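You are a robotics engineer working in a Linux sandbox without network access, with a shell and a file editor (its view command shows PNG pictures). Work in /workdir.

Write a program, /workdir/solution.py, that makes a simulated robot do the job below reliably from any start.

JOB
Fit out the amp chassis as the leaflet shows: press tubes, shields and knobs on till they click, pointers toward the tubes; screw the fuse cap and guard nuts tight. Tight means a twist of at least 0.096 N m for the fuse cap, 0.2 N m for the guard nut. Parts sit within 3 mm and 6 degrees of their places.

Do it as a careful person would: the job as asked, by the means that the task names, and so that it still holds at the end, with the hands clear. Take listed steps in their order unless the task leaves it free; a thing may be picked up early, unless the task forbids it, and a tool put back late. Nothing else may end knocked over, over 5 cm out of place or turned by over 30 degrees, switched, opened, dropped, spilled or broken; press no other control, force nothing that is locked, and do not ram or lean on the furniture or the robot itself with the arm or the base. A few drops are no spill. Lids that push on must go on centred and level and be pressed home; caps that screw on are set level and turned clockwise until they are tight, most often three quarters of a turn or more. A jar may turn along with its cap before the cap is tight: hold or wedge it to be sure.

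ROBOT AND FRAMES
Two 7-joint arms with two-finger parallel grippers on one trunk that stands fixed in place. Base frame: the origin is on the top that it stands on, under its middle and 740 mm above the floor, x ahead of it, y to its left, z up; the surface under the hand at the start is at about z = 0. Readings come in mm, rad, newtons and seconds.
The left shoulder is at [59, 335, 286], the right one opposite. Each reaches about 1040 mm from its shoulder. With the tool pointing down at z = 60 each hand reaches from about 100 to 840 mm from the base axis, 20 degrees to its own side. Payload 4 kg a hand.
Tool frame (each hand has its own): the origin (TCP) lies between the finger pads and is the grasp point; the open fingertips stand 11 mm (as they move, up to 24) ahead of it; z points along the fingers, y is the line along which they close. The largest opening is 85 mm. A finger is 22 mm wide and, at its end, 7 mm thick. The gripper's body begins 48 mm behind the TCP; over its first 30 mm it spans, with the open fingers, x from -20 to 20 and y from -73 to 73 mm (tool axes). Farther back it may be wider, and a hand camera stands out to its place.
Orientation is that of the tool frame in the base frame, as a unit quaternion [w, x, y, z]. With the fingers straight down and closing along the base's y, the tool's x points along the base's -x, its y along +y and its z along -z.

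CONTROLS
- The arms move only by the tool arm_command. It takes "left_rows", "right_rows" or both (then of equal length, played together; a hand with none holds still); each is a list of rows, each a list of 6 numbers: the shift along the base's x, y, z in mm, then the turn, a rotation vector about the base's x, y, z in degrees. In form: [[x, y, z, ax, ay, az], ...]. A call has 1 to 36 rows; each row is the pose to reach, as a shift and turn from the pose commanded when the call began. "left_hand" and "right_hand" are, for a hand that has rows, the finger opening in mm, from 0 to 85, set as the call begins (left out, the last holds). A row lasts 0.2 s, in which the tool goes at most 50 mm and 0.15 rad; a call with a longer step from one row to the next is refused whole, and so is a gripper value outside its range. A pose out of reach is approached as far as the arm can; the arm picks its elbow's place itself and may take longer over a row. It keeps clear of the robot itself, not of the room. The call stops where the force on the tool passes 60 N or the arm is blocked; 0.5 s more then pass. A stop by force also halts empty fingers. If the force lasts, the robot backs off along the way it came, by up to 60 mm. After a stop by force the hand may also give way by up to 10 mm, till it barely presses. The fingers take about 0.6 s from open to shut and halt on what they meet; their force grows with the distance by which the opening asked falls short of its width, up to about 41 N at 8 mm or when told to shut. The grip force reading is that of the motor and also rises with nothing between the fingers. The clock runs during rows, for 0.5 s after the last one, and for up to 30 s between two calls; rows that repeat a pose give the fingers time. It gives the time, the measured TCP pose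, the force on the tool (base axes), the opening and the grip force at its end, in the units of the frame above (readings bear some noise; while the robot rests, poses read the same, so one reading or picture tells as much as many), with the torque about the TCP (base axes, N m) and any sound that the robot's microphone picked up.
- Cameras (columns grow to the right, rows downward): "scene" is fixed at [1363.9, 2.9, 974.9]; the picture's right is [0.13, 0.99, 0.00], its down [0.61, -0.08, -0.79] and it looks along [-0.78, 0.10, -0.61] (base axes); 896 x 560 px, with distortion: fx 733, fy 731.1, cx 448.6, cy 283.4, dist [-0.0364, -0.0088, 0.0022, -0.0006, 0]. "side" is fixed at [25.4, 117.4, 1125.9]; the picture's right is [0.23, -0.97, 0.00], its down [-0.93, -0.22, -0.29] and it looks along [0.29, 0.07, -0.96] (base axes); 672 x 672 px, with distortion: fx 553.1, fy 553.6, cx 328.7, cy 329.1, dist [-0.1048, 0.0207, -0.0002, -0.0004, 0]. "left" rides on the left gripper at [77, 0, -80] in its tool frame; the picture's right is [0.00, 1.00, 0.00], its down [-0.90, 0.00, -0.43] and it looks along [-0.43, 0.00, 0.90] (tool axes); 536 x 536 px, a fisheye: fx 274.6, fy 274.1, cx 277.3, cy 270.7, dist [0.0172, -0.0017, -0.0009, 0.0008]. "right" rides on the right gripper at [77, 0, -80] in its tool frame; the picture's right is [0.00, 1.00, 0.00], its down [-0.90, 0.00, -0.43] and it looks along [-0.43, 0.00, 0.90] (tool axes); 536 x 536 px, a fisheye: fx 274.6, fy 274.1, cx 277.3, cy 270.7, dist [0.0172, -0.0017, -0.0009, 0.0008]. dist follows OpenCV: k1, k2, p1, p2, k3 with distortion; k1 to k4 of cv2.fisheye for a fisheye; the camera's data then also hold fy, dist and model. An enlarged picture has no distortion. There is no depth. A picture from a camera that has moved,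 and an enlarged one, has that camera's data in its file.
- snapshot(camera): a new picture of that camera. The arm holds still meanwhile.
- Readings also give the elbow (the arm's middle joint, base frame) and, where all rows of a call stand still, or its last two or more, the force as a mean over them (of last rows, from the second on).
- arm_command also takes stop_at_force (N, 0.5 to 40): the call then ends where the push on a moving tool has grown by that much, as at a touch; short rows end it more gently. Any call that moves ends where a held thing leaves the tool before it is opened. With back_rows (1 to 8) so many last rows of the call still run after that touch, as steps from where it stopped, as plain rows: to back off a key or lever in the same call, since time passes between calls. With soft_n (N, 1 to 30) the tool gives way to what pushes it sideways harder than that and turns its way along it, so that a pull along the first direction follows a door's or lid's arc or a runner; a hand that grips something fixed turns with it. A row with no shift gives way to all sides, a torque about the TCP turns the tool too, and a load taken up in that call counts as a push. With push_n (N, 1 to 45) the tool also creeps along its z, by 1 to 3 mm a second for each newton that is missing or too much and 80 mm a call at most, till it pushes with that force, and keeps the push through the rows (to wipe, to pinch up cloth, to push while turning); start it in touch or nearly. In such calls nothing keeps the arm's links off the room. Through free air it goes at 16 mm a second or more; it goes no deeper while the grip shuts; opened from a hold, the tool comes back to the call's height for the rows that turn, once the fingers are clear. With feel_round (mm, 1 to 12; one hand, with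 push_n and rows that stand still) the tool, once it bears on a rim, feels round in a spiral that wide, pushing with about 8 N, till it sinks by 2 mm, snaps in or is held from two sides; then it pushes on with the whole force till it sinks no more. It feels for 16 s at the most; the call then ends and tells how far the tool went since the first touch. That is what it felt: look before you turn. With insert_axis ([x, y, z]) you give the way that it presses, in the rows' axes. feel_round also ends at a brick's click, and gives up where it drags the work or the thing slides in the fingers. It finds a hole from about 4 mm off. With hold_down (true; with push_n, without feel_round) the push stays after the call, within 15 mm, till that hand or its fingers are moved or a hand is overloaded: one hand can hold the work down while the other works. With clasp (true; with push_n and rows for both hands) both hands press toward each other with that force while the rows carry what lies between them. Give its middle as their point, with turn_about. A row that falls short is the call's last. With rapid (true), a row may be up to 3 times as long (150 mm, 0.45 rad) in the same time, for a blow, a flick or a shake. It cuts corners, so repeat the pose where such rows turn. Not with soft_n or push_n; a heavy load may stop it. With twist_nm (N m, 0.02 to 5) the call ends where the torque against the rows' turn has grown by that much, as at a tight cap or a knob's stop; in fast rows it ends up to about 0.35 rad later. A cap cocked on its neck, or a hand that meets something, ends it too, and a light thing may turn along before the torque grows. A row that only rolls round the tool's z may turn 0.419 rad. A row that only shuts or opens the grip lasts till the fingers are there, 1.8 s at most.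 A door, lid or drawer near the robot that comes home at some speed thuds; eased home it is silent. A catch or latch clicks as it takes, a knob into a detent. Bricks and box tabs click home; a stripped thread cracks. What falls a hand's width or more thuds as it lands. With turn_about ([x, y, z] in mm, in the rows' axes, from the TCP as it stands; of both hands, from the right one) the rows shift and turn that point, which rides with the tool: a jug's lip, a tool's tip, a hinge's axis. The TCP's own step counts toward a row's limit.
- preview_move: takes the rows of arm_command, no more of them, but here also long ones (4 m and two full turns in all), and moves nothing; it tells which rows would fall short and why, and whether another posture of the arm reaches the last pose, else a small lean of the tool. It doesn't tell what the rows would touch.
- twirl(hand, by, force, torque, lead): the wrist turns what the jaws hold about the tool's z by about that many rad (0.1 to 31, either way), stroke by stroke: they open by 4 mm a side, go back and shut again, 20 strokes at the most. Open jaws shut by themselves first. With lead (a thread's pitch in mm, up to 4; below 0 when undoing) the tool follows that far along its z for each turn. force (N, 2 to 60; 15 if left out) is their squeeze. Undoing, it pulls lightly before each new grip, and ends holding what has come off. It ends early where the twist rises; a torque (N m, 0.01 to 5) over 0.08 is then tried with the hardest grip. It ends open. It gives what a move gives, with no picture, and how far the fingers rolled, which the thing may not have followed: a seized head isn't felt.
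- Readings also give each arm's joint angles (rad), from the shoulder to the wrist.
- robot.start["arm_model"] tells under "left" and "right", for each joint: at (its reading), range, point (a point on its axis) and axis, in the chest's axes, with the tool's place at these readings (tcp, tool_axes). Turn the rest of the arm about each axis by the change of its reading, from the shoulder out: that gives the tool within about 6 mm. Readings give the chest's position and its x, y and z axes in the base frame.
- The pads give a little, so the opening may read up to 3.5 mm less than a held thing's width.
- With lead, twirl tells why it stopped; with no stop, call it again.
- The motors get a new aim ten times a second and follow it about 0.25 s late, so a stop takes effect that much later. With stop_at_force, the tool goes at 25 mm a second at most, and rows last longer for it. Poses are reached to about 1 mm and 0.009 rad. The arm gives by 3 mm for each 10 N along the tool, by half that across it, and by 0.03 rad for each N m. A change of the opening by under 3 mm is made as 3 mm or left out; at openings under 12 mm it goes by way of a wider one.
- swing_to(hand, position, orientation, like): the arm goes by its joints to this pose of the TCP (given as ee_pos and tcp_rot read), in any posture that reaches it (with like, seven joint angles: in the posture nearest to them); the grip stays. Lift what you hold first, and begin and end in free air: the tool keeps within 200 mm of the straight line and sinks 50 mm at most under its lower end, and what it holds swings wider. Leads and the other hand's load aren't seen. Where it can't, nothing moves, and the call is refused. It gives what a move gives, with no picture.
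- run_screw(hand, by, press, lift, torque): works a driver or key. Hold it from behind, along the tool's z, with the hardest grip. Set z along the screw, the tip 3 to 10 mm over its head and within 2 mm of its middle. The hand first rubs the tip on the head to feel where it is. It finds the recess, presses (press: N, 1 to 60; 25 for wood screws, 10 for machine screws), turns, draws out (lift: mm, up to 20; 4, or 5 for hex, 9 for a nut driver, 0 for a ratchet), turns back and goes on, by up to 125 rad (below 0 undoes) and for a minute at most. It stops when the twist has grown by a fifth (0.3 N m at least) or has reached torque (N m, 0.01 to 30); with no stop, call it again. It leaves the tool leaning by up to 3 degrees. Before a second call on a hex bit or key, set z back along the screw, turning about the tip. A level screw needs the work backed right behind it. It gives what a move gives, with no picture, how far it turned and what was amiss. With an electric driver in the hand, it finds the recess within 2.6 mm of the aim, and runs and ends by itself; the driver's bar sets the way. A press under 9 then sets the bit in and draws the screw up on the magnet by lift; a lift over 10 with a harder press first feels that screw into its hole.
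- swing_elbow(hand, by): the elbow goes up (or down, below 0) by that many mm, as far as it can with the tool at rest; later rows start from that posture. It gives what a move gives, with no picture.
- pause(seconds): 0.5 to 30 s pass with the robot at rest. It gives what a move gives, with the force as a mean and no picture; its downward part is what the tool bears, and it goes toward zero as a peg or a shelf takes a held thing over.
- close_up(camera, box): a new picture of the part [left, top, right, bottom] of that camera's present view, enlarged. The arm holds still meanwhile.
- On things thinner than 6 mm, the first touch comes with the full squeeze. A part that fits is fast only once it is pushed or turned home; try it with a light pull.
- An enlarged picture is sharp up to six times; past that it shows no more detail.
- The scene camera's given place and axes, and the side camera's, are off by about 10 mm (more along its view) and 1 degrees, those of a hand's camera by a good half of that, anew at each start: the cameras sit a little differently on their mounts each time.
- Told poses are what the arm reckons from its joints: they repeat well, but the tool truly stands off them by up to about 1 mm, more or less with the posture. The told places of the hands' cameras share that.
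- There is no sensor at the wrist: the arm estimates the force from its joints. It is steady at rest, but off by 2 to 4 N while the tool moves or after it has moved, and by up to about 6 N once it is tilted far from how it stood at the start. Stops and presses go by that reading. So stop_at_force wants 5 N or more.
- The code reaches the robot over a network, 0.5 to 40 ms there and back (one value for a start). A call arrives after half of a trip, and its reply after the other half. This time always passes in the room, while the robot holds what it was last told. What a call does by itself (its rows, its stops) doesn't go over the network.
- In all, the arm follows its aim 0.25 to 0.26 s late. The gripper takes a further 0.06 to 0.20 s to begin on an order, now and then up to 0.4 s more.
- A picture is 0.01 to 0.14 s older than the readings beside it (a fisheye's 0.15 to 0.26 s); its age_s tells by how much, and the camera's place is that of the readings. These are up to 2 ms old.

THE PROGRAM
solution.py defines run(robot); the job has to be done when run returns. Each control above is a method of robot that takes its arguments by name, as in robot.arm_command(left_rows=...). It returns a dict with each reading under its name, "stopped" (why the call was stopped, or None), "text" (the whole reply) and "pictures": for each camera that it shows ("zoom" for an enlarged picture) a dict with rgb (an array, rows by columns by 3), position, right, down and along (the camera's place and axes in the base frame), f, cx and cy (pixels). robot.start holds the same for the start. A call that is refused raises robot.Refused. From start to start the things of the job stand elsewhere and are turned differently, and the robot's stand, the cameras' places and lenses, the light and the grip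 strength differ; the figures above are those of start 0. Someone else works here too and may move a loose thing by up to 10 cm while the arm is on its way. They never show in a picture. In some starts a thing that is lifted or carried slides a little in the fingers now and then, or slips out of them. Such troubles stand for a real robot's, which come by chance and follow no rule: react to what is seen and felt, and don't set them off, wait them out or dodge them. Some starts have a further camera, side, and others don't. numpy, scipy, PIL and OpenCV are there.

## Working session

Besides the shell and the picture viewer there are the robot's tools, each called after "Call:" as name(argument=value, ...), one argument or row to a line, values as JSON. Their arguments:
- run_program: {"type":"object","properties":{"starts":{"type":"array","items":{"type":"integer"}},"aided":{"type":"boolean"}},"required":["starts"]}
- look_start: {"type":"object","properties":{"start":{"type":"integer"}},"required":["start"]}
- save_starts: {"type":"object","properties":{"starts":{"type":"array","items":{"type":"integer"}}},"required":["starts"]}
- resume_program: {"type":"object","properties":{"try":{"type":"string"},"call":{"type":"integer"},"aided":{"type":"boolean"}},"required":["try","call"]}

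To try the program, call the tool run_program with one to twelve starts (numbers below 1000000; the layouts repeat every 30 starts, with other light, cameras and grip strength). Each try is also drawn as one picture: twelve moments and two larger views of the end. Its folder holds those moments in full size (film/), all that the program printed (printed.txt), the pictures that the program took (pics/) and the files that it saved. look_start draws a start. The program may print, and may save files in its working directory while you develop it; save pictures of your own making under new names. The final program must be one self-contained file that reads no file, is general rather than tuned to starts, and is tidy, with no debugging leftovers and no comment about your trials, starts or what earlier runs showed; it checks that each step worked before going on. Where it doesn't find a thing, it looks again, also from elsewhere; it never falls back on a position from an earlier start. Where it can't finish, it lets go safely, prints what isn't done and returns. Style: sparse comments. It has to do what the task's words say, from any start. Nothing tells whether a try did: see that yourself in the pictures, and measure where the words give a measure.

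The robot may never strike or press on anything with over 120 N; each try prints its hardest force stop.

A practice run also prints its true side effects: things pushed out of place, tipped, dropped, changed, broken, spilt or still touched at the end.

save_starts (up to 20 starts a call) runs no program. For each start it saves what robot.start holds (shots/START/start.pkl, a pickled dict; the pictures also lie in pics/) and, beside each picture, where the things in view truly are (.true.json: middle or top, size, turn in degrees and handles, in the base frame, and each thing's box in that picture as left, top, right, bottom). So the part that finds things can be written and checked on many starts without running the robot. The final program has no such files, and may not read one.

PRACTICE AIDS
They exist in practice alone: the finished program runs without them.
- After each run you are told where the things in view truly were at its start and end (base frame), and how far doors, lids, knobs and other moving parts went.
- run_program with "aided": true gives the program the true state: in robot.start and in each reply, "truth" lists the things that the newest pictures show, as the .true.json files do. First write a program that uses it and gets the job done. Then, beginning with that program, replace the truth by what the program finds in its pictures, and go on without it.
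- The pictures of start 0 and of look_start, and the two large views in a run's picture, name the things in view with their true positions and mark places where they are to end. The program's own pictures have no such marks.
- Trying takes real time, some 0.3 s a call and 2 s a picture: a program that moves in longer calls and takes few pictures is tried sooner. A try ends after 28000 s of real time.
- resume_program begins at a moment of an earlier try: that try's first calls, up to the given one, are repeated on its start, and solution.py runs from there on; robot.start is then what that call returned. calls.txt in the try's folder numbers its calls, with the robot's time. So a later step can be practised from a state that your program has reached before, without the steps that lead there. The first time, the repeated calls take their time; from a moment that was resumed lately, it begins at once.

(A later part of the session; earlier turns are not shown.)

```bash
cd /workdir; ls dev; wc -l dev/p*.py
```

```text
az.pkl
ba.py
ba2.py
base0.py
build.py
cal.py
chassisX.npy
d.py
db0.pkl
db1.pkl
dry.py
e10.py
e11.py
e12.py
ev.py
ev2.py
exp_common.py
fake.py
fix.pkl
fixfit.py
fx.py
hard.py
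held.py
ins.py
lab.py
lab0.py
lab2.py
lay.py
lg.sh
meas.py
mine.py
mont.py
mos.py
mount0.pkl
moved.py
nn.py
old
old_p2_cam.py
p1_core.py
p2_cam.py
p3_world.py
p4_arm.py
p5_sight.py
p6_plan.py
p7_job.py
pack.py
packb.py
patch.py
picks.py
poses0.pkl
redo.py
relab.py
relab2.py
rig0.py
rp.py
s.py
scenes.pkl
scenes0.py
scenes_old.pkl
scr.py
shapes.pkl
show.sh
slide.py
snap.py
st.py
sub.py
sv.py
syn.py
tk.py
train.py
truth.py
tumble.py
v12
v13
val.py
x1.py
x2.py
x3.py
x4.py
  185 dev/p1_core.py
    6 dev/p2_cam.py
  172 dev/p3_world.py
  266 dev/p4_arm.py
  292 dev/p5_sight.py
  282 dev/p6_plan.py
  464 dev/p7_job.py
   66 dev/pack.py
   43 dev/packb.py
   82 dev/patch.py
   11 dev/picks.py
 1869 total
```

```bash
cd /workdir/dev; cat p4_arm.py
```

```text
# ---------------------------------------------------------------- arms

class Arm:
    """One arm with its gripper and camera: readings, moves, and ways that keep clear of the things."""

    def __init__(self, cell, name):
        self.cell, self.name = cell, name
        self.side = 1 if name == "left" else -1
        self.kin = Kinematics(cell.now["arm_model"][name], vec(*cell.now["chest position"]))
        self.lens = {k: cell.now["pictures"][name][k] for k in ("f", "cx", "cy")}
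        self.mount, self.offsets, self.shift = MOUNT, [], np.zeros(3)
        self.held = self.in_hand = self.gripped = None
        self.ordered, self.misses = self.told, 0
        x, y, z = self.kin.shoulder
        self.column = Thing("column", frame((x, y, 0)), [post(0, z - 100, 50), post(z - 100, z + 45, 62)])
        Q = self.kin.postures(frame((130, 700 * self.side, 400), turn(UP, 90 * self.side) @ DOWN), (-20, 20))[0]
        self.parked = min(Q, key=lambda q: self.kin.forward(q)[0][3, 0] - 100 * q[1] + norm(q - self.q))

    def read(self, key):
        return np.array(self.cell.now[self.name + "_" + key], float)

    @property
    def told(self):
        w, *xyz = self.read("tcp_rot")
        return frame(self.read("ee_pos"), Rotation.from_quat([*xyz, w]).as_matrix())

    @property
    def bias(self):
        return self.shift + (np.mean(self.offsets, 0) if self.offsets else 0)

    @property
    def pose(self):
        return shifted(self.told, self.bias)

    @property
    def aim(self):
        return shifted(self.ordered, self.bias)

    @property
    def q(self):
        return self.read("joint angles")

    @property
    def width(self):
        return float(self.read("width"))

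    @property
    def load(self):
        return self.pose @ self.in_hand

    def balls(self):
        rows = hand_balls(round(min(self.width, 85)))
        if self.held:
            P = apply(self.in_hand, self.held.skin())
            rows = np.vstack([rows, np.column_stack([P, np.zeros(len(P))])])
        return rows[:, :3], rows[:, 3]

    def as_things(self, q):
        P, _, R = self.kin.forward(q)
        links = [Thing("link", axis_frame(a, b - a), [post(-25, norm(b - a) + 50, 52)])
                 for a, b in ((self.kin.shoulder, P[3]), (P[3], P[5]))]
        hand = [box(-53, 98, -46, 46, -170, -76), box(-20, 20, -75, 75, -110, 25), post(-360, -100, 52)]
        shoulder = [post(-self.kin.shoulder[2], -100, 58), post(-100, 45, 78)]
        return [*links, Thing("hand", frame(P[7], R), hand), Thing("shoulder", frame(self.kin.shoulder), shoulder)]

    @property
    def other(self):
        return self.cell.arms[self.side > 0]

    def aside(self):
        return self.as_things(self.parked)

    def obstacles(self, skip=None):
        return self.cell.besides(skip) + self.other.as_things(self.other.q)

    def link_gap(self, Q, things):
        P = self.kin.forward(Q)[0]
        s = np.linspace(0, 1, 8)[:, None]
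        wrist = P[..., 5:6, :] + (P[..., 7:, :] - P[..., 5:6, :]) * s[1:3]
        links = [P[..., 3:4, :] + (P[..., k:k + 1, :] - P[..., 3:4, :]) * part for k, part in ((1, s[:5]), (5, s))]
        things = [t for t in things if t is not self.column]
        return clearance(np.concatenate([*links, wrist], -2), vec(64, 60, 54, 50, 50, 64, 60, 54, 48, 45, 45, 50, 54, 48, 44), things, 40)

    def gap(self, Q, things):
        """The least gap between the arm with its load and the things, for each posture."""
        (P, _, R), (B, radii) = self.kin.forward(Q), self.balls()
        return np.minimum(clearance(B @ R.swapaxes(-1, -2) + P[..., 7:, :], radii, things), self.link_gap(Q, things))

    def posture(self, poses, things, near=None):
        """The best posture at the first pose from which the tool can go on through the others, and its cost."""
        Q, swing = self.kin.postures(poses[0])
        if not len(Q) or not self.kin.spans(np.array(poses)).all():
            return None, np.inf
        slack, ok, follow = self.kin.slack(Q), np.ones(len(Q), bool), Q
        for T in poses[1:]:
            follow, reached = self.kin.track(follow, T)
            slack, ok = np.minimum(slack, self.kin.slack(follow)), ok & reached
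        ok &= (slack > 0.1) & (Q[:, 1] > -0.5)
        if ok.any():
            ok[ok] = np.minimum(self.link_gap(Q[ok], things), self.link_gap(follow[ok], things)) > 12
        if not ok.any():
            return None, np.inf
        away = np.abs(Q - (self.q if near is None else near))
        cost = 0.6 * swing + (0.25 if near is None else 0.5) * away.max(1) + 0.08 * away.sum(1) + 3 * np.maximum(0, 0.4 - slack)
        best = np.where(ok, cost, np.inf).argmin()
        return self.kin.track(Q[best], poses[0])[0], cost[best]

    def route(self, goal):
        """Postures, joined by straight lines in the joints, that lead to the goal, or None; trees grow from both ends."""
        things, ends, rng = self.obstacles(), np.array([self.q, goal]), self.cell.rng
        tight = self.gap(ends, things)

        def advance(a, b):
            Q = np.linspace(a, b, int(np.abs(b - a).sum() / 0.05) + 2)
            need = np.minimum((tight - 2 + 25 * np.abs(Q[:, None] - ends).sum(2)).min(1), 20)
            for k in range(1, len(Q), 24):
                blocked = self.gap(Q[k:k + 24], things) < need[k:k + 24]
                if blocked.any():
                    return Q[max(k + blocked.argmax() - 4, 0)]
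            return b

        def moved(q, shift):
            P, _, R = self.kin.forward(q)
            for s in (0.33, 0.67, 1):
                q = self.kin.track(q, frame(P[7] + shift * s, R))[0]
            return q

        trees = [[[q]] for q in ends]
        for k in range(600):
            own, other = trees[k % 2], trees[1 - k % 2]
            if k < 9:
                aim = moved(own[0][0], UP * (0, 60, 130, 220, 300)[(k + 1) // 2])
            elif k % 3 == 0:
                aim = moved(own[rng.integers(len(own))][-1], rng.normal((0, 0, 80), 80))
            else:
                aim = ends[0] + rng.random(7) * (ends[1] - ends[0]) + rng.normal(size=7) * min(k / 100, 1.5)
            aim = np.clip(aim, np.maximum(self.kin.low + 0.1, (-9, -0.6, -9, 0.5, -9, -9, -9)), self.kin.high - 0.1)
            way = min(own, key=lambda way: norm(way[-1] - aim))
            own.append(way := [*way, advance(way[-1], aim)])
            back = min(other, key=lambda back: norm(back[-1] - way[-1]))
            other.append(back := [*back, advance(back[-1], way[-1])])
            if back[-1] is way[-1]:
                way, short = (way + back[-2::-1])[::-1 if k % 2 else 1], [0]
                while (i := short[-1]) < len(way) - 1:
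                    short.append(next(j for j in range(len(way) - 1, i, -1) if j == i + 1 or advance(way[i], way[j]) is way[j]))
                return [way[i] for i in short[1:]]
        return None

    def reach(self, goal):
        """Go to a posture by a free way, found anew whenever the arm strays from it; whether the arm got there."""
        P, _, R = self.kin.forward(goal)
        for _ in range(4):
            if not (way := self.route(goal)):
                break
            all(self.swing(q) for q in way)
            now, _, turned = self.kin.forward(self.q)
            if (norm(now - P)[[3, 7]] < (90, 12)).all() and norm(rotvec(R.T @ turned)) < 0.1:
                return True
        return False

    def travel(self, goal):
        if goal is None or not self.reach(goal):
            raise Trouble(f"the {self.name} arm does not get there")

    def swing(self, goal):
        """Go straight by the joints, in as few calls as the robot takes; whether they end at the goal."""
        start, reply = self.q, None
        if np.abs(goal - start).max() < 0.01:
            return True
        P, _, R = self.kin.forward(np.linspace(start, goal, 13))
        path, end = P[:, 7], frame(P[-1, 7] - self.bias, R[-1])
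        if norm(path - np.linspace(path[0], path[-1], 13)).max() < 160 and path[:, 2].min() > path[::12, 2].min() - 35:
            *xyz, w = Rotation.from_matrix(R[-1]).as_quat()
            with contextlib.suppress(Trouble):
                reply = self.cell.call("swing_to", hand=self.name, position=end[:3, 3].tolist(), orientation=[w, *xyz], like=goal.tolist())
        if reply:
            self.moved(reply, end)
        elif np.abs(goal - start).max() > 0.15:
            return self.swing((start + goal) / 2) and self.swing(goal)
        else:
            self.line(shifted(end, self.bias))
        return np.abs(goal - self.q).max() < 0.3 and norm(self.pose[:3, 3] - path[-1]) < 12

    def moved(self, reply, end):
        """Note the pose that the arm is now told to hold, and see that its load is still there."""
        off = norm(end[:3, 3] - self.told[:3, 3]) - 3 - norm(self.read("force"))
        self.ordered = self.told if reply["stopped"] or off > 0 else end
        if self.held and (self.width < self.gripped - 3 or "left the tool" in reply["text"]):
            self.cell.lost, self.held = Thing(self.held.kind, self.load), None
            raise Trouble(f"the {self.cell.lost.kind} slipped out of the fingers")

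    def through(self, poses, width=None, **options):
        """Move the tool through poses, one to a row; with a width, the fingers go there first. Whether it was stopped."""
        now = self.aim
        rows = [np.r_[T[:3, 3] - now[:3, 3], np.degrees(rotvec(T[:3, :3] @ now[:3, :3].T))].tolist() for T in poses]
        if width is not None:
            rows, options[self.name + "_hand"] = [[0] * 6] * 3 * bool(rows) + (rows or [[0] * 6]), float(np.clip(width, 0, 85))
        reply = self.cell.call("arm_command", **{self.name + "_rows": rows}, **options)
        self.moved(reply, self.told if "push_n" in options else shifted([now, *poses][-1], -self.bias))
        return bool(reply["stopped"])

    def line(self, T, step=40, **options):
        now = self.aim
        n = min(int(max(norm(T[:3, 3] - now[:3, 3]) / step, norm(rotvec(T[:3, :3] @ now[:3, :3].T)) / 0.14)) + 1, 33)
        return self.through([blend(now, T, (k + 1) / n) for k in range(n)], **options)

    def grip(self, width):
        if abs(width - self.width) > 2:
            self.through([], width)

    def sink(self, tool):
        """Go down toward a pose till the tool or its load touches something; how far above the pose it stays."""
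        for _ in range(2):
            if self.pose[2, 3] - tool[2, 3] < 1 or not self.line(tool, step=2, stop_at_force=6):
                break
        return self.pose[2, 3] - tool[2, 3]

    def press(self, most):
        """Push straight down, harder and harder, till a click is heard; then ease off."""
        top, start = self.pose[2, 3], self.read("force")[2]
        for _ in range(int(most / 2.5)):
            if self.cell.clicked or self.read("force")[2] - start > most or self.pose[2, 3] < top - 7:
                break
            self.line(lifted(self.aim, -2.2), step=1.2)
        self.line(lifted(self.aim, self.pose[2, 3] - self.aim[2, 3]), step=5)

    def picture(self, target, half=135):
        """An enlarged picture round a point, half a box wide in the camera's pixels."""
        X = apply(inv(self.pose @ self.mount), target)
        middle = vec(self.lens["cx"], self.lens["cy"]) + self.lens["f"] * np.arctan2(norm(X[:2]), X[2]) * unit(X[:2])
        u, v = np.clip(middle, half + 50, 486 - half).astype(int).tolist()
        shot = self.cell.call("close_up", camera=self.name, box=[u - half, v - half, u + half, v + half])["pictures"]["zoom"]
        axes = Rotation.from_matrix(np.column_stack([shot["right"], shot["down"], shot["along"]])).as_matrix()
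        tool = frame(shot["position"], axes) @ inv(MOUNT)
        self.offsets = self.offsets[-30:] + [tool[:3, 3] - self.told[:3, 3]]
        return View(shot["rgb"], shot["f"], vec(shot["cx"], shot["cy"]), shifted(tool, self.shift), self.mount, X[2], self.width)

    def look(self, targets, distance, earlier=(), half=135):
        """Pictures of the points, each from a side unlike the ones before."""
        self.cell.make_way(self)
        views, things, (B, radii) = [], self.obstacles(), self.balls()
        choices = np.array(list(itertools.product(range(0, 360, 24), (-14, 2, 18), (0, 50, 120))), float)
        R = spin(2, np.radians(choices[:, 0])) @ spin(1, np.radians(choices[:, 1])) @ DOWN
        sight = R @ MOUNT[:3, :3] @ vec(0, np.sin(AIM), np.cos(AIM))
        for target in np.array(targets, float):
            eyes = target - sight * (distance + choices[:, 2:])
            places = eyes - R @ MOUNT[:3, 3]
            others = [t for t in things if t.distance(target[None]) > 4]
            hidden = clearance(target - sight[:, None] * np.arange(20, 200, 12)[:, None], 0, others) < 5
            cost = choices[:, 2] / 70 + 4 * hidden + angle(R[:, :, 0], self.pose[:3, 0]) / 200
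            for view in [*earlier, *views]:
                cost += 3 * np.exp(-(angle(eyes - target, view.eye - target) / 24) ** 2)
                cost += 0.4 * np.exp(-(angle(R[:, :, 0], view.tool[:3, 0]) / 40) ** 2)
            options = []
            for k in np.argsort(cost):
                if clearance((B @ R[k].T + places[k])[None], radii, things)[0] > 22:
                    q, effort = self.posture([frame(places[k], R[k])], things)
                    options += [(cost[k] + effort, q)] * (q is not None)
                if len(options) == 8:
                    break
            if any(self.reach(q) for _, q in sorted(options, key=lambda option: option[0])[:3]):
                views.append(self.picture(target, half))
        return views
```

```bash
cd /workdir/dev; cat p6_plan.py
```

```text
# ---------------------------------------------------------------- plans

# In the leaflet's order: places on the chassis, then heights of the part's foot: when it is home, where it rests before
# it is pressed or screwed, where it may catch on a ledge, and from where it is lowered; last, the tool's greatest slant.
Seat = collections.namedtuple("Seat", "places home rest ledge over slant")
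SEATS = {"power tube": Seat(OCTALS[1::-1], 55.5, 56.5, 66, 84, 62), "rectifier": Seat(OCTALS[2:], 55.5, 56.5, 66, 84, 62),
         "guard": Seat(OCTALS[1:2], 54.5, 54.5, 68, 175, 0), "guard nut": Seat(STUDS, 56.5, 62.5, 74, 90, 45),
         "preamp tube": Seat(COLLARS, 55.5, 56.5, 66, 88, 62), "shield": Seat(COLLARS, 55, 56, 70, 130, 62),
         "fuse": Seat([HOLDER], 63, 63, 72, 90, 62), "fuse cap": Seat([HOLDER], 68.5, 71.5, 77.5, 100, 52),
         "knob": Seat(SHAFTS, 58.5, 59.5, 69, 86, 30)}
THREADED, CLICKING, TIGHT = ("guard nut", "fuse cap"), ("power tube", "rectifier", "preamp tube", "shield", "knob"), 0.21

# Where the pads may close: lowest and highest point along the axis, width, cost, and turns about the axis.
BANDS = {"power tube": [(39, 80, 29.5, 0, [0]), (14, 36, 32.6, 1, [0])],
         "rectifier": [(52, 78, 37.6, 0, [0]), (14, 37, 32.6, 1, [0])],
         "preamp tube": [(9, 47, 21, 0, [0])], "shield": [(16, 60, 31.5, 0, [0]), (1, 18, 32, 2, [0])],
         "guard nut": [(7, 13, 25, 0, [0]), (2, 9, 25, 2, [0])],
         "fuse cap": [(4, 23, 24.4, 0, [0])], "fuse": [(18, 32, 6, 0, [0])], "guard": [(99, 115, 46, 0, [90])],
         "knob": [(14, 21, 11.2, 0, [0, 180]), (2, 12, 23, 1, [0, 25, -25, 180, 155, 205]), (6, 21, 32, 3, [90, 270])]}

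PLAY, SHAKY = 8, 10

# A hold is a part's pose in the tool frame.
Hold = collections.namedtuple("Hold", "pose width slant cost")
Grasp = collections.namedtuple("Grasp", "cost hold tool opening reached")
Plan = collections.namedtuple("Plan", "cost arm part grasp onward")


class Goal:
    """The poses of a part that will do, and how far it is lowered to them."""

    def __init__(self, poses, rise=30, slant=180, screwed=False):
        self.poses, self.rise, self.slant, self.screwed, self.ways = poses, rise, slant, screwed, {}

    def rolled(self, T, degrees):
        """The pose turned clockwise about the upright through the goal."""
        middle = self.poses[0, :3, 3]
        return frame(middle, turn(UP, -degrees)) @ frame(-middle) @ T


def backed(T, by):
    return T @ frame((0, 0, -by))


def lifted(T, by):
    return frame((0, 0, by)) @ T


def tilt(T):
    return angle(T[..., :3, 2], -UP)


def symmetries(kind):
    turns = spins({"knob": 360, "guard": 180, "guard nut": 6}.get(kind, 15))
    return np.vstack([turns, turns @ frame((0, 0, 32), DOWN)]) if kind == "fuse" else turns


def hand_gap(poses, width, things):
    """The least gap between the gripper and the things, for each tool pose."""
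    balls = hand_balls(round(min(width, 85)))
    return clearance(balls[:, :3] @ poses[..., :3, :3].swapaxes(-1, -2) + poses[..., None, :3, 3], balls[:, 3], things, 8)


@functools.cache
def holds(kind):
    """Ways to hold a part: by its sides, with the tool at a slant to its axis, or by its ends."""
    out, part = [], Thing(kind, np.eye(4))
    slants = (15, 30, 38, 45, 52, 60, 75, 90, 110, 135, 150, 165)[:0 if kind == "guard" else 8 if kind in SMALL else None]
    for low, high, width, extra, turns in BANDS[kind]:
        heights, end = np.linspace(low, high, 30), tip(width)
        levels = np.linspace(low + 4, high - 4, int((high - low) / 14) + 2 - (high - low < 11))
        for slant, depth, level, yaw in itertools.product((0, *slants, *-vec(*slants)), (3.5, 7, 13), levels, turns):
            R = turn((0, 1, 0), slant) @ DOWN @ turn(UP, yaw)
            T = frame(vec(0, 0, end - depth) - R @ (3 * (kind == "knob" and yaw % 180 == 90), 0, level), R)
            x, _, z = apply(T, heights[:, None] * UP).T
            touch = heights[(np.abs(x) < 10) & (z < end - 1.5) & (z > end - 36)]
            if len(touch) and np.ptp(touch) > min(11, 0.55 * (high - low)):
                short = 1 - min(1, np.ptp(touch) / min(24, high - low))
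                uneven = abs(touch.mean() - part.high[2] * 0.6) / 40 + min(abs(slant), 30) / (15 if kind in SMALL else 60)
                out.append(Hold(T, width, abs(slant), extra + 2 * short + uneven))
    for side, level in itertools.product((-1, 1), (29, 26, 22)) if kind == "fuse" else ():
        R = turn((0, 1, 0), 60 * side) @ DOWN
        out.append(Hold(frame(vec(-11 * side, 0, tip(6)) - R @ (1.9 * side, 0, level), R), 6, 60, 9 - level / 8))
    if part.high[2] < 70:
        for depth, aside, yaw in itertools.product((4, 8, 14), (0, -4, 4, -8, 8), range(0, 360, 45) if kind == "knob" else (0, 7.5)):
            R = turn((1, 0, 0), 90) @ turn(UP, yaw)
            T = frame(vec(aside, 0, tip(part.high[2]) - depth) - R @ part.middle, R)
            out.append(Hold(T, part.high[2], 180, 2.5 + abs(aside) / 6 + 3 / depth + SHAKY * (kind == "preamp tube")))
    return [hold for hold in out if hand_gap(inv(hold.pose)[None], hold.width + 1, [part])[0] > -1.2]


def low_holds(part):
    """Ways to hold a small part that has tumbled: the pads close level and reach down to the ground."""
    P, out = apply(part.pose, np.vstack([points for _, points in PIECES[part.kind]])), []
    along = np.degrees(np.arctan2(part.axis[1], part.axis[0]))
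    for yaw in range(0, 360, 30 if part.axis[2] < -0.95 else 90 if abs(part.axis[2]) < 0.2 else 180):
        level = flat_frame(*part.middle[:2], along + yaw, P[:, 2].min())
        L = apply(inv(level), P)
        low, high = L[:, 1].min(), L[:, 1].max()
        touches = [np.linspace(side, side[::-1], 9).reshape(-1, 3) for side in (L[L[:, 1] < low + 0.7], L[L[:, 1] > high - 0.7])]
        for lean, aside, up in itertools.product(range(-56, 57, 8), range(-12, 13, 3), (1.3, 3.5)):
            tips = frame((aside, (low + high) / 2, up + 11 * abs(np.sin(np.radians(lean)))), turn((0, 1, 0), lean) @ DOWN)
            inside = [apply(inv(tips), touch) for touch in touches]
            cover = min(np.clip(np.minimum(11 - np.abs(x), -z) / min(4, part.high[1]), 0, 1).mean() for x, _, z in map(np.transpose, inside))
            if cover > 0.2:
                T = inv(level @ backed(tips, tip(high - low))) @ part.pose
                out.append(Hold(T, high - low, 180 if abs(T[1, 2]) > 0.7 else angle(T[:3, 2], -UP), 7 - 6 * cover))
    return out


def grasps(part, things, shaky=False):
    """Tool poses that hold the part and keep clear of the things, the best first."""
    pose = part.pose if part.kind in ("knob", "guard") else axis_frame(part.pose[:3, 3], part.axis)
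    tumbled = part.kind in SMALL and part.axis[2] < 0.5
    usual = [h for h in holds(part.kind) if (shaky or h.cost < SHAKY) and not (tumbled and part.kind == "knob" and h.width == 32)]
    options = clear_grasps(pose @ symmetries(part.kind), usual, things)
    # A part that has tumbled turns into line as the pads close on it.
    for skew, ways in itertools.product((0, 0.2, -0.2), [low_holds(part)] if tumbled else []):
        options += clear_grasps(nudged(part.pose, vec(0, 0, 0, 0, 0, skew), part.middle)[None], ways, things, 10 * abs(skew))
    return sorted(options, key=lambda grasp: grasp.cost)


def clear_grasps(poses, ways, things, penalty=0):
    out = []
    for width, group in itertools.groupby(ways, lambda hold: hold.width):
        group = list(group)
        T = poses @ np.array([inv(hold.pose) for hold in group])[:, None]
        which, _ = keep = np.nonzero((tilt(T) < 57) & (np.abs(T[..., 2, 1]) < 0.55) & (backed(T, -tip(width))[..., 2, 3] > 1))
        T = T[keep]
        shut = hand_gap(T, width, things)
        which, T, shut = which[shut > 1], T[shut > 1], shut[shut > 1]
        for margin, extra in ((14, penalty), (6, penalty + 0.8)):
            gap = np.minimum(shut, hand_gap(T, width + margin, things))
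            cost = extra + 0.5 * np.maximum(0, 4 - gap) + 2 * np.abs(T[:, 2, 1]) + tilt(T) / 80
            out += [Grasp(c + group[k].cost, group[k], t, width + margin, {}) for c, k, t, g in zip(cost, which, T, gap) if g > 1]
            which, T, shut = which[gap < 3], T[gap < 3], shut[gap < 3]
    return out


def picking(arm, grasp, things, onward=None):
    """The posture from which the arm makes the grasp, best near the one that it goes on to, and its cost."""
    T = grasp.tool
    q, cost = arm.posture([backed(T, 60), T, lifted(T, 70)], things, onward)
    for move, width in ((backed, grasp.opening), (lifted, grasp.hold.width)):
        if q is None or hand_gap(np.array([move(T, by) for by in (6, 15, 30, 45, 60)]), width, things).min() < 0.8:
            return None, np.inf
    return q, cost


def placing(arm, hold, goal, things, least=1.5):
    """The cost, tool pose and first posture with which the arm best lowers a held part to the goal and lets go."""
    T = goal.poses @ inv(hold.pose)
    cost = tilt(T) / 80 + (angle(goal.poses[:, :3, 2], goal.poses[0, :3, 2]) / 18) ** 2
    room = np.where((tilt(T) < 68) & arm.kin.spans(T), 8.0, -9)
    moves = [(lifted, goal.rise * k / 4, 0) for k in range(5)] + [(backed, by, PLAY) for by in (0, 12, 25, 60)]
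    for move, by, wider in moves + [(goal.rolled, by, PLAY) for by in (20, -20)] * goal.screwed:
        if (ok := room > least).any():
            room[ok] = np.minimum(room[ok], hand_gap(move(T[ok], by), hold.width + wider, things))
    cost, options = cost + 0.3 * (8 - room), []
    for k in [k for k in np.argsort(cost) if room[k] > least][:24]:
        after = [goal.rolled(T[k], by) for by in (25, 0, -25)] if goal.screwed else [backed(T[k], 60)]
        q, effort = arm.posture([lifted(T[k], goal.rise), T[k], *after], things)
        options.append((cost[k] + effort, T[k], q))
    return min(options, key=lambda option: option[0], default=(np.inf, None, None))


def best_plan(arms, part, options, goal, things, enough=12):
    """The arm and the grasp that best take the part to the goal, or None."""
    plans, tries = [], collections.Counter()
    for grasp, arm in itertools.product(options, arms):
        hold, key = grasp.hold, (arm, grasp.hold.pose.tobytes())
        if hold.slant > goal.slant or tries[key] > 24 or goal.ways.get(key, [0])[0] == np.inf or not arm.kin.spans(grasp.tool):
            continue
        if grasp.reached.get(arm) is False or tilt(goal.poses @ inv(hold.pose)).min() > 68:
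            continue
        tries[key] += 1
        around = things + arm.other.aside
        grasp.reached[arm] = grasp.reached.get(arm) or picking(arm, grasp, around)[0] is not None
        if grasp.reached[arm]:
            cost, _, onward = goal.ways[key] = goal.ways.get(key) or placing(arm, hold, goal, around)
            if cost < np.inf:
                cost += picking(arm, grasp, around, onward)[1]
                plans.append(Plan(grasp.cost + 0.6 * cost + 0.8 * arm.misses, arm, part, grasp, onward))
        if len(plans) == enough or tries.total() > (120 if plans else 800):
            break
    return min(plans, key=lambda plan: plan.cost, default=None)


def free_spots(near, radius, arms, things):
    """Flat and open places on the table or the felt: some near a point, then some within easy reach of both arms."""
    x, y = next(t for t in things if t.kind == "chassis").pose[:2, 3]
    P = np.array(list(itertools.product(np.arange(130, x + 260, 20), np.arange(y - 480, y + 481, 20), (0, 8))))
    probe = np.vstack([ring(radius * s, 12) for s in (0.3, 0.65, 1)])
    for height, wanted in ((3, 1), (-1.5, -1)):
        gap = np.min([t.distance(P[:, None] + probe + height * UP, 5) for t in things], 0)
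        P = P[(wanted * gap > 1).all(1)]
    room = np.min([t.distance(P + 110 * UP, 120) for t in things], 0)
    strain = np.array([np.maximum(0, np.abs(norm(P - arm.kin.shoulder * (1, 1, 0)) - 440) - 130) / 40 for arm in arms])
    spots = []
    for cost, count in ((norm(P - near) / 150 + strain.min(0), 3), (norm(P - near) / 400 + 2 * strain.max(0), 6)):
        for p in P[np.argsort(cost - room / 20)]:
            spots += [p] * (len(spots) < count and all(norm(p - other) > 90 for other in spots))
    return spots


def rests(part, arms, things):
    """Goals for putting a part down: standing if it can stand, else lying, best with its top toward a shoulder."""
    length, radius = part.high[2], part.high[1]
    spots = free_spots(part.middle, max(length / 2, radius) + 22, arms, things)
    # A squat part rights itself when it is let go at a lean.
    axes = [*ring(1, 8), np.cross(part.pose[2, :3], UP)]
    leans = [frame((0, 0, up), turn(axis, lean)) for lean, up in ((20, 4.5), (35, 8), (35, 14), (45, 12), (45, 16)) for axis in axes]
    upright = np.vstack([spins(15) @ lean for lean in (np.eye(4), *leans * (part.kind in SMALL))])
    yield from (Goal(frame(p) @ upright, slant=110) for p in spots * (part.kind in STANDING))
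    lean = {"knob": 125, "guard nut": 82}.get(part.kind, 90)
    lying = np.array([frame((0, 0, radius), turn((0, 1, 0), lean)) @ flat_frame(0, 0, roll, -length / 2) for roll in rolls(part.kind)])
    for aside, (x, y, z) in itertools.product((0, 50, -50, 100, -100, 180), spots * (part.kind != "guard")):
        yield loosely(flat_frame(x, y, np.degrees(np.arctan2(335 * np.sign(y) - y, 59 - x)) + aside, z) @ lying, part)


def as_it_is(part, arms, things):
    """Goals for putting a part down the way up that it is."""
    lowest = apply(part.pose, part.skin())[:, 2].min()
    spots = free_spots(part.middle, max(part.high[2] / 2, part.high[1]) + 22, arms, things)
    for p, turned in itertools.product(spots, spins(60)):
        yield loosely(frame(p) @ turned @ spins(15)[[0, 1, -1]] @ shifted(part.pose, -vec(*part.middle[:2], lowest)), part)


def loosely(poses, part):
    return Goal(np.vstack([lifted(poses, by) for by in ((0, 5, 11) if part.kind in SMALL else (0, 3))]))


def pushes(part, way, length):
    """First tool poses and strokes with which shut fingers move the part: from behind, or rolling it by its top."""
    skin, across = apply(part.pose, part.skin()), np.cross(UP, way)
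    rear = skin[skin @ way < (skin @ way).min() + (4 if abs(part.axis[2]) < 0.9 else 40)].mean(0)
    rear += way * ((skin - rear) @ way).min()
    leans = (0, 14, -14, 28, -28)
    for lean, pitch, aside, yaw in itertools.product(leans, leans, (0, 5, -5, 10, -10), (0, 90, 180, 270)):
        room = 17 if yaw % 180 else 14
        point = vec(*rear[:2], max(rear[2] - 5, 3) + np.hypot(lean, pitch) / 5) - room * way + aside * across
        T = tool_frame(point, turn(way, lean) @ turn(across, pitch) @ -UP, turn(UP, yaw) @ way)
        yield abs(aside) / 4 + np.hypot(lean, pitch) / 24, backed(T, tip(0)), way * (length + room - 11), False
    if length < 20 and abs(part.axis[2]) < 0.2 and abs(part.axis @ way) < 0.3:
        for lean, facing in itertools.product(leans, (1, -1)):
            T = tool_frame(part.middle + UP * (part.high[1] + 2.5 + abs(lean) / 8) - 8 * way, turn(way, lean) @ -UP, facing * across)
            yield 1.5 + abs(lean) / 24, backed(T, tip(0)), 2 * length * way, True


def best_push(arms, part, things, yielding, before):
    """An arm, its first posture, and a push that takes the part to where it can be grasped; longer after pushes before."""
    skin, firm = apply(part.pose, part.skin()), [t for t in things if t not in yielding]
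    if clearance(np.array([[part.middle, part.pose[:3, 3]]]), 0, firm)[0] < -2.5:
        return None
    wall = min((t for t in firm if t.kind != "table"), key=lambda t: t.distance(skin).min())
    lines = [part.axis, np.cross(part.axis, UP)] if part.axis[2] < 0.5 else []
    lines += [w for w in wall.pose[:3, :2].T if all(4 < angle(w, line) < 176 for line in lines)]
    for length, line, sense in itertools.product(np.roll((15, 30, 50, 75, 105, 140, 180), -before), lines, (1, -1)):
        way, steps = sense * unit(line * (1, 1, 0)), np.linspace(0, 1, length // 8 + 2)
        swept = skin + length * steps[:, None, None] * way
        hit = [t for t in things if t.distance(swept).min() < min(t.distance(skin).min(), 0) - 2]
        if any(t in firm for t in hit):
            continue
        costs, starts, strokes, rolls = map(np.array, zip(*pushes(part, way, length)))
        room = np.full(len(starts), 4.0)
        for by, s, near in [(by, 0, [part, *things]) for by in (0, 10, 25, 45)] + [(0, s, firm) for s in steps]:
            T = backed(starts, by)
            T[:, :3, 3] += s * strokes
            room[room > 1] = np.minimum(room[room > 1], hand_gap(T[room > 1], 0, near))
        order = [k for k in np.argsort(costs - room) if room[k] > 1][:40]
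        staying = [t for t in things if t not in hit]
        after = grasps(Thing(part.kind, shifted(part.pose, length * way)), staying)[:60] if order else []
        if sum(picking(arm, grasp, staying + arm.other.aside)[1] < np.inf for grasp in after for arm in arms) < 4:
            continue
        for k, arm in itertools.product(order, arms):
            end = shifted(starts[k], strokes[k])
            q = arm.posture([backed(starts[k], 60), starts[k], end, backed(end, 60)], things + arm.other.aside)[0]
            if q is not None:
                return arm, q, starts[k], strokes[k], rolls[k]
    return None
```

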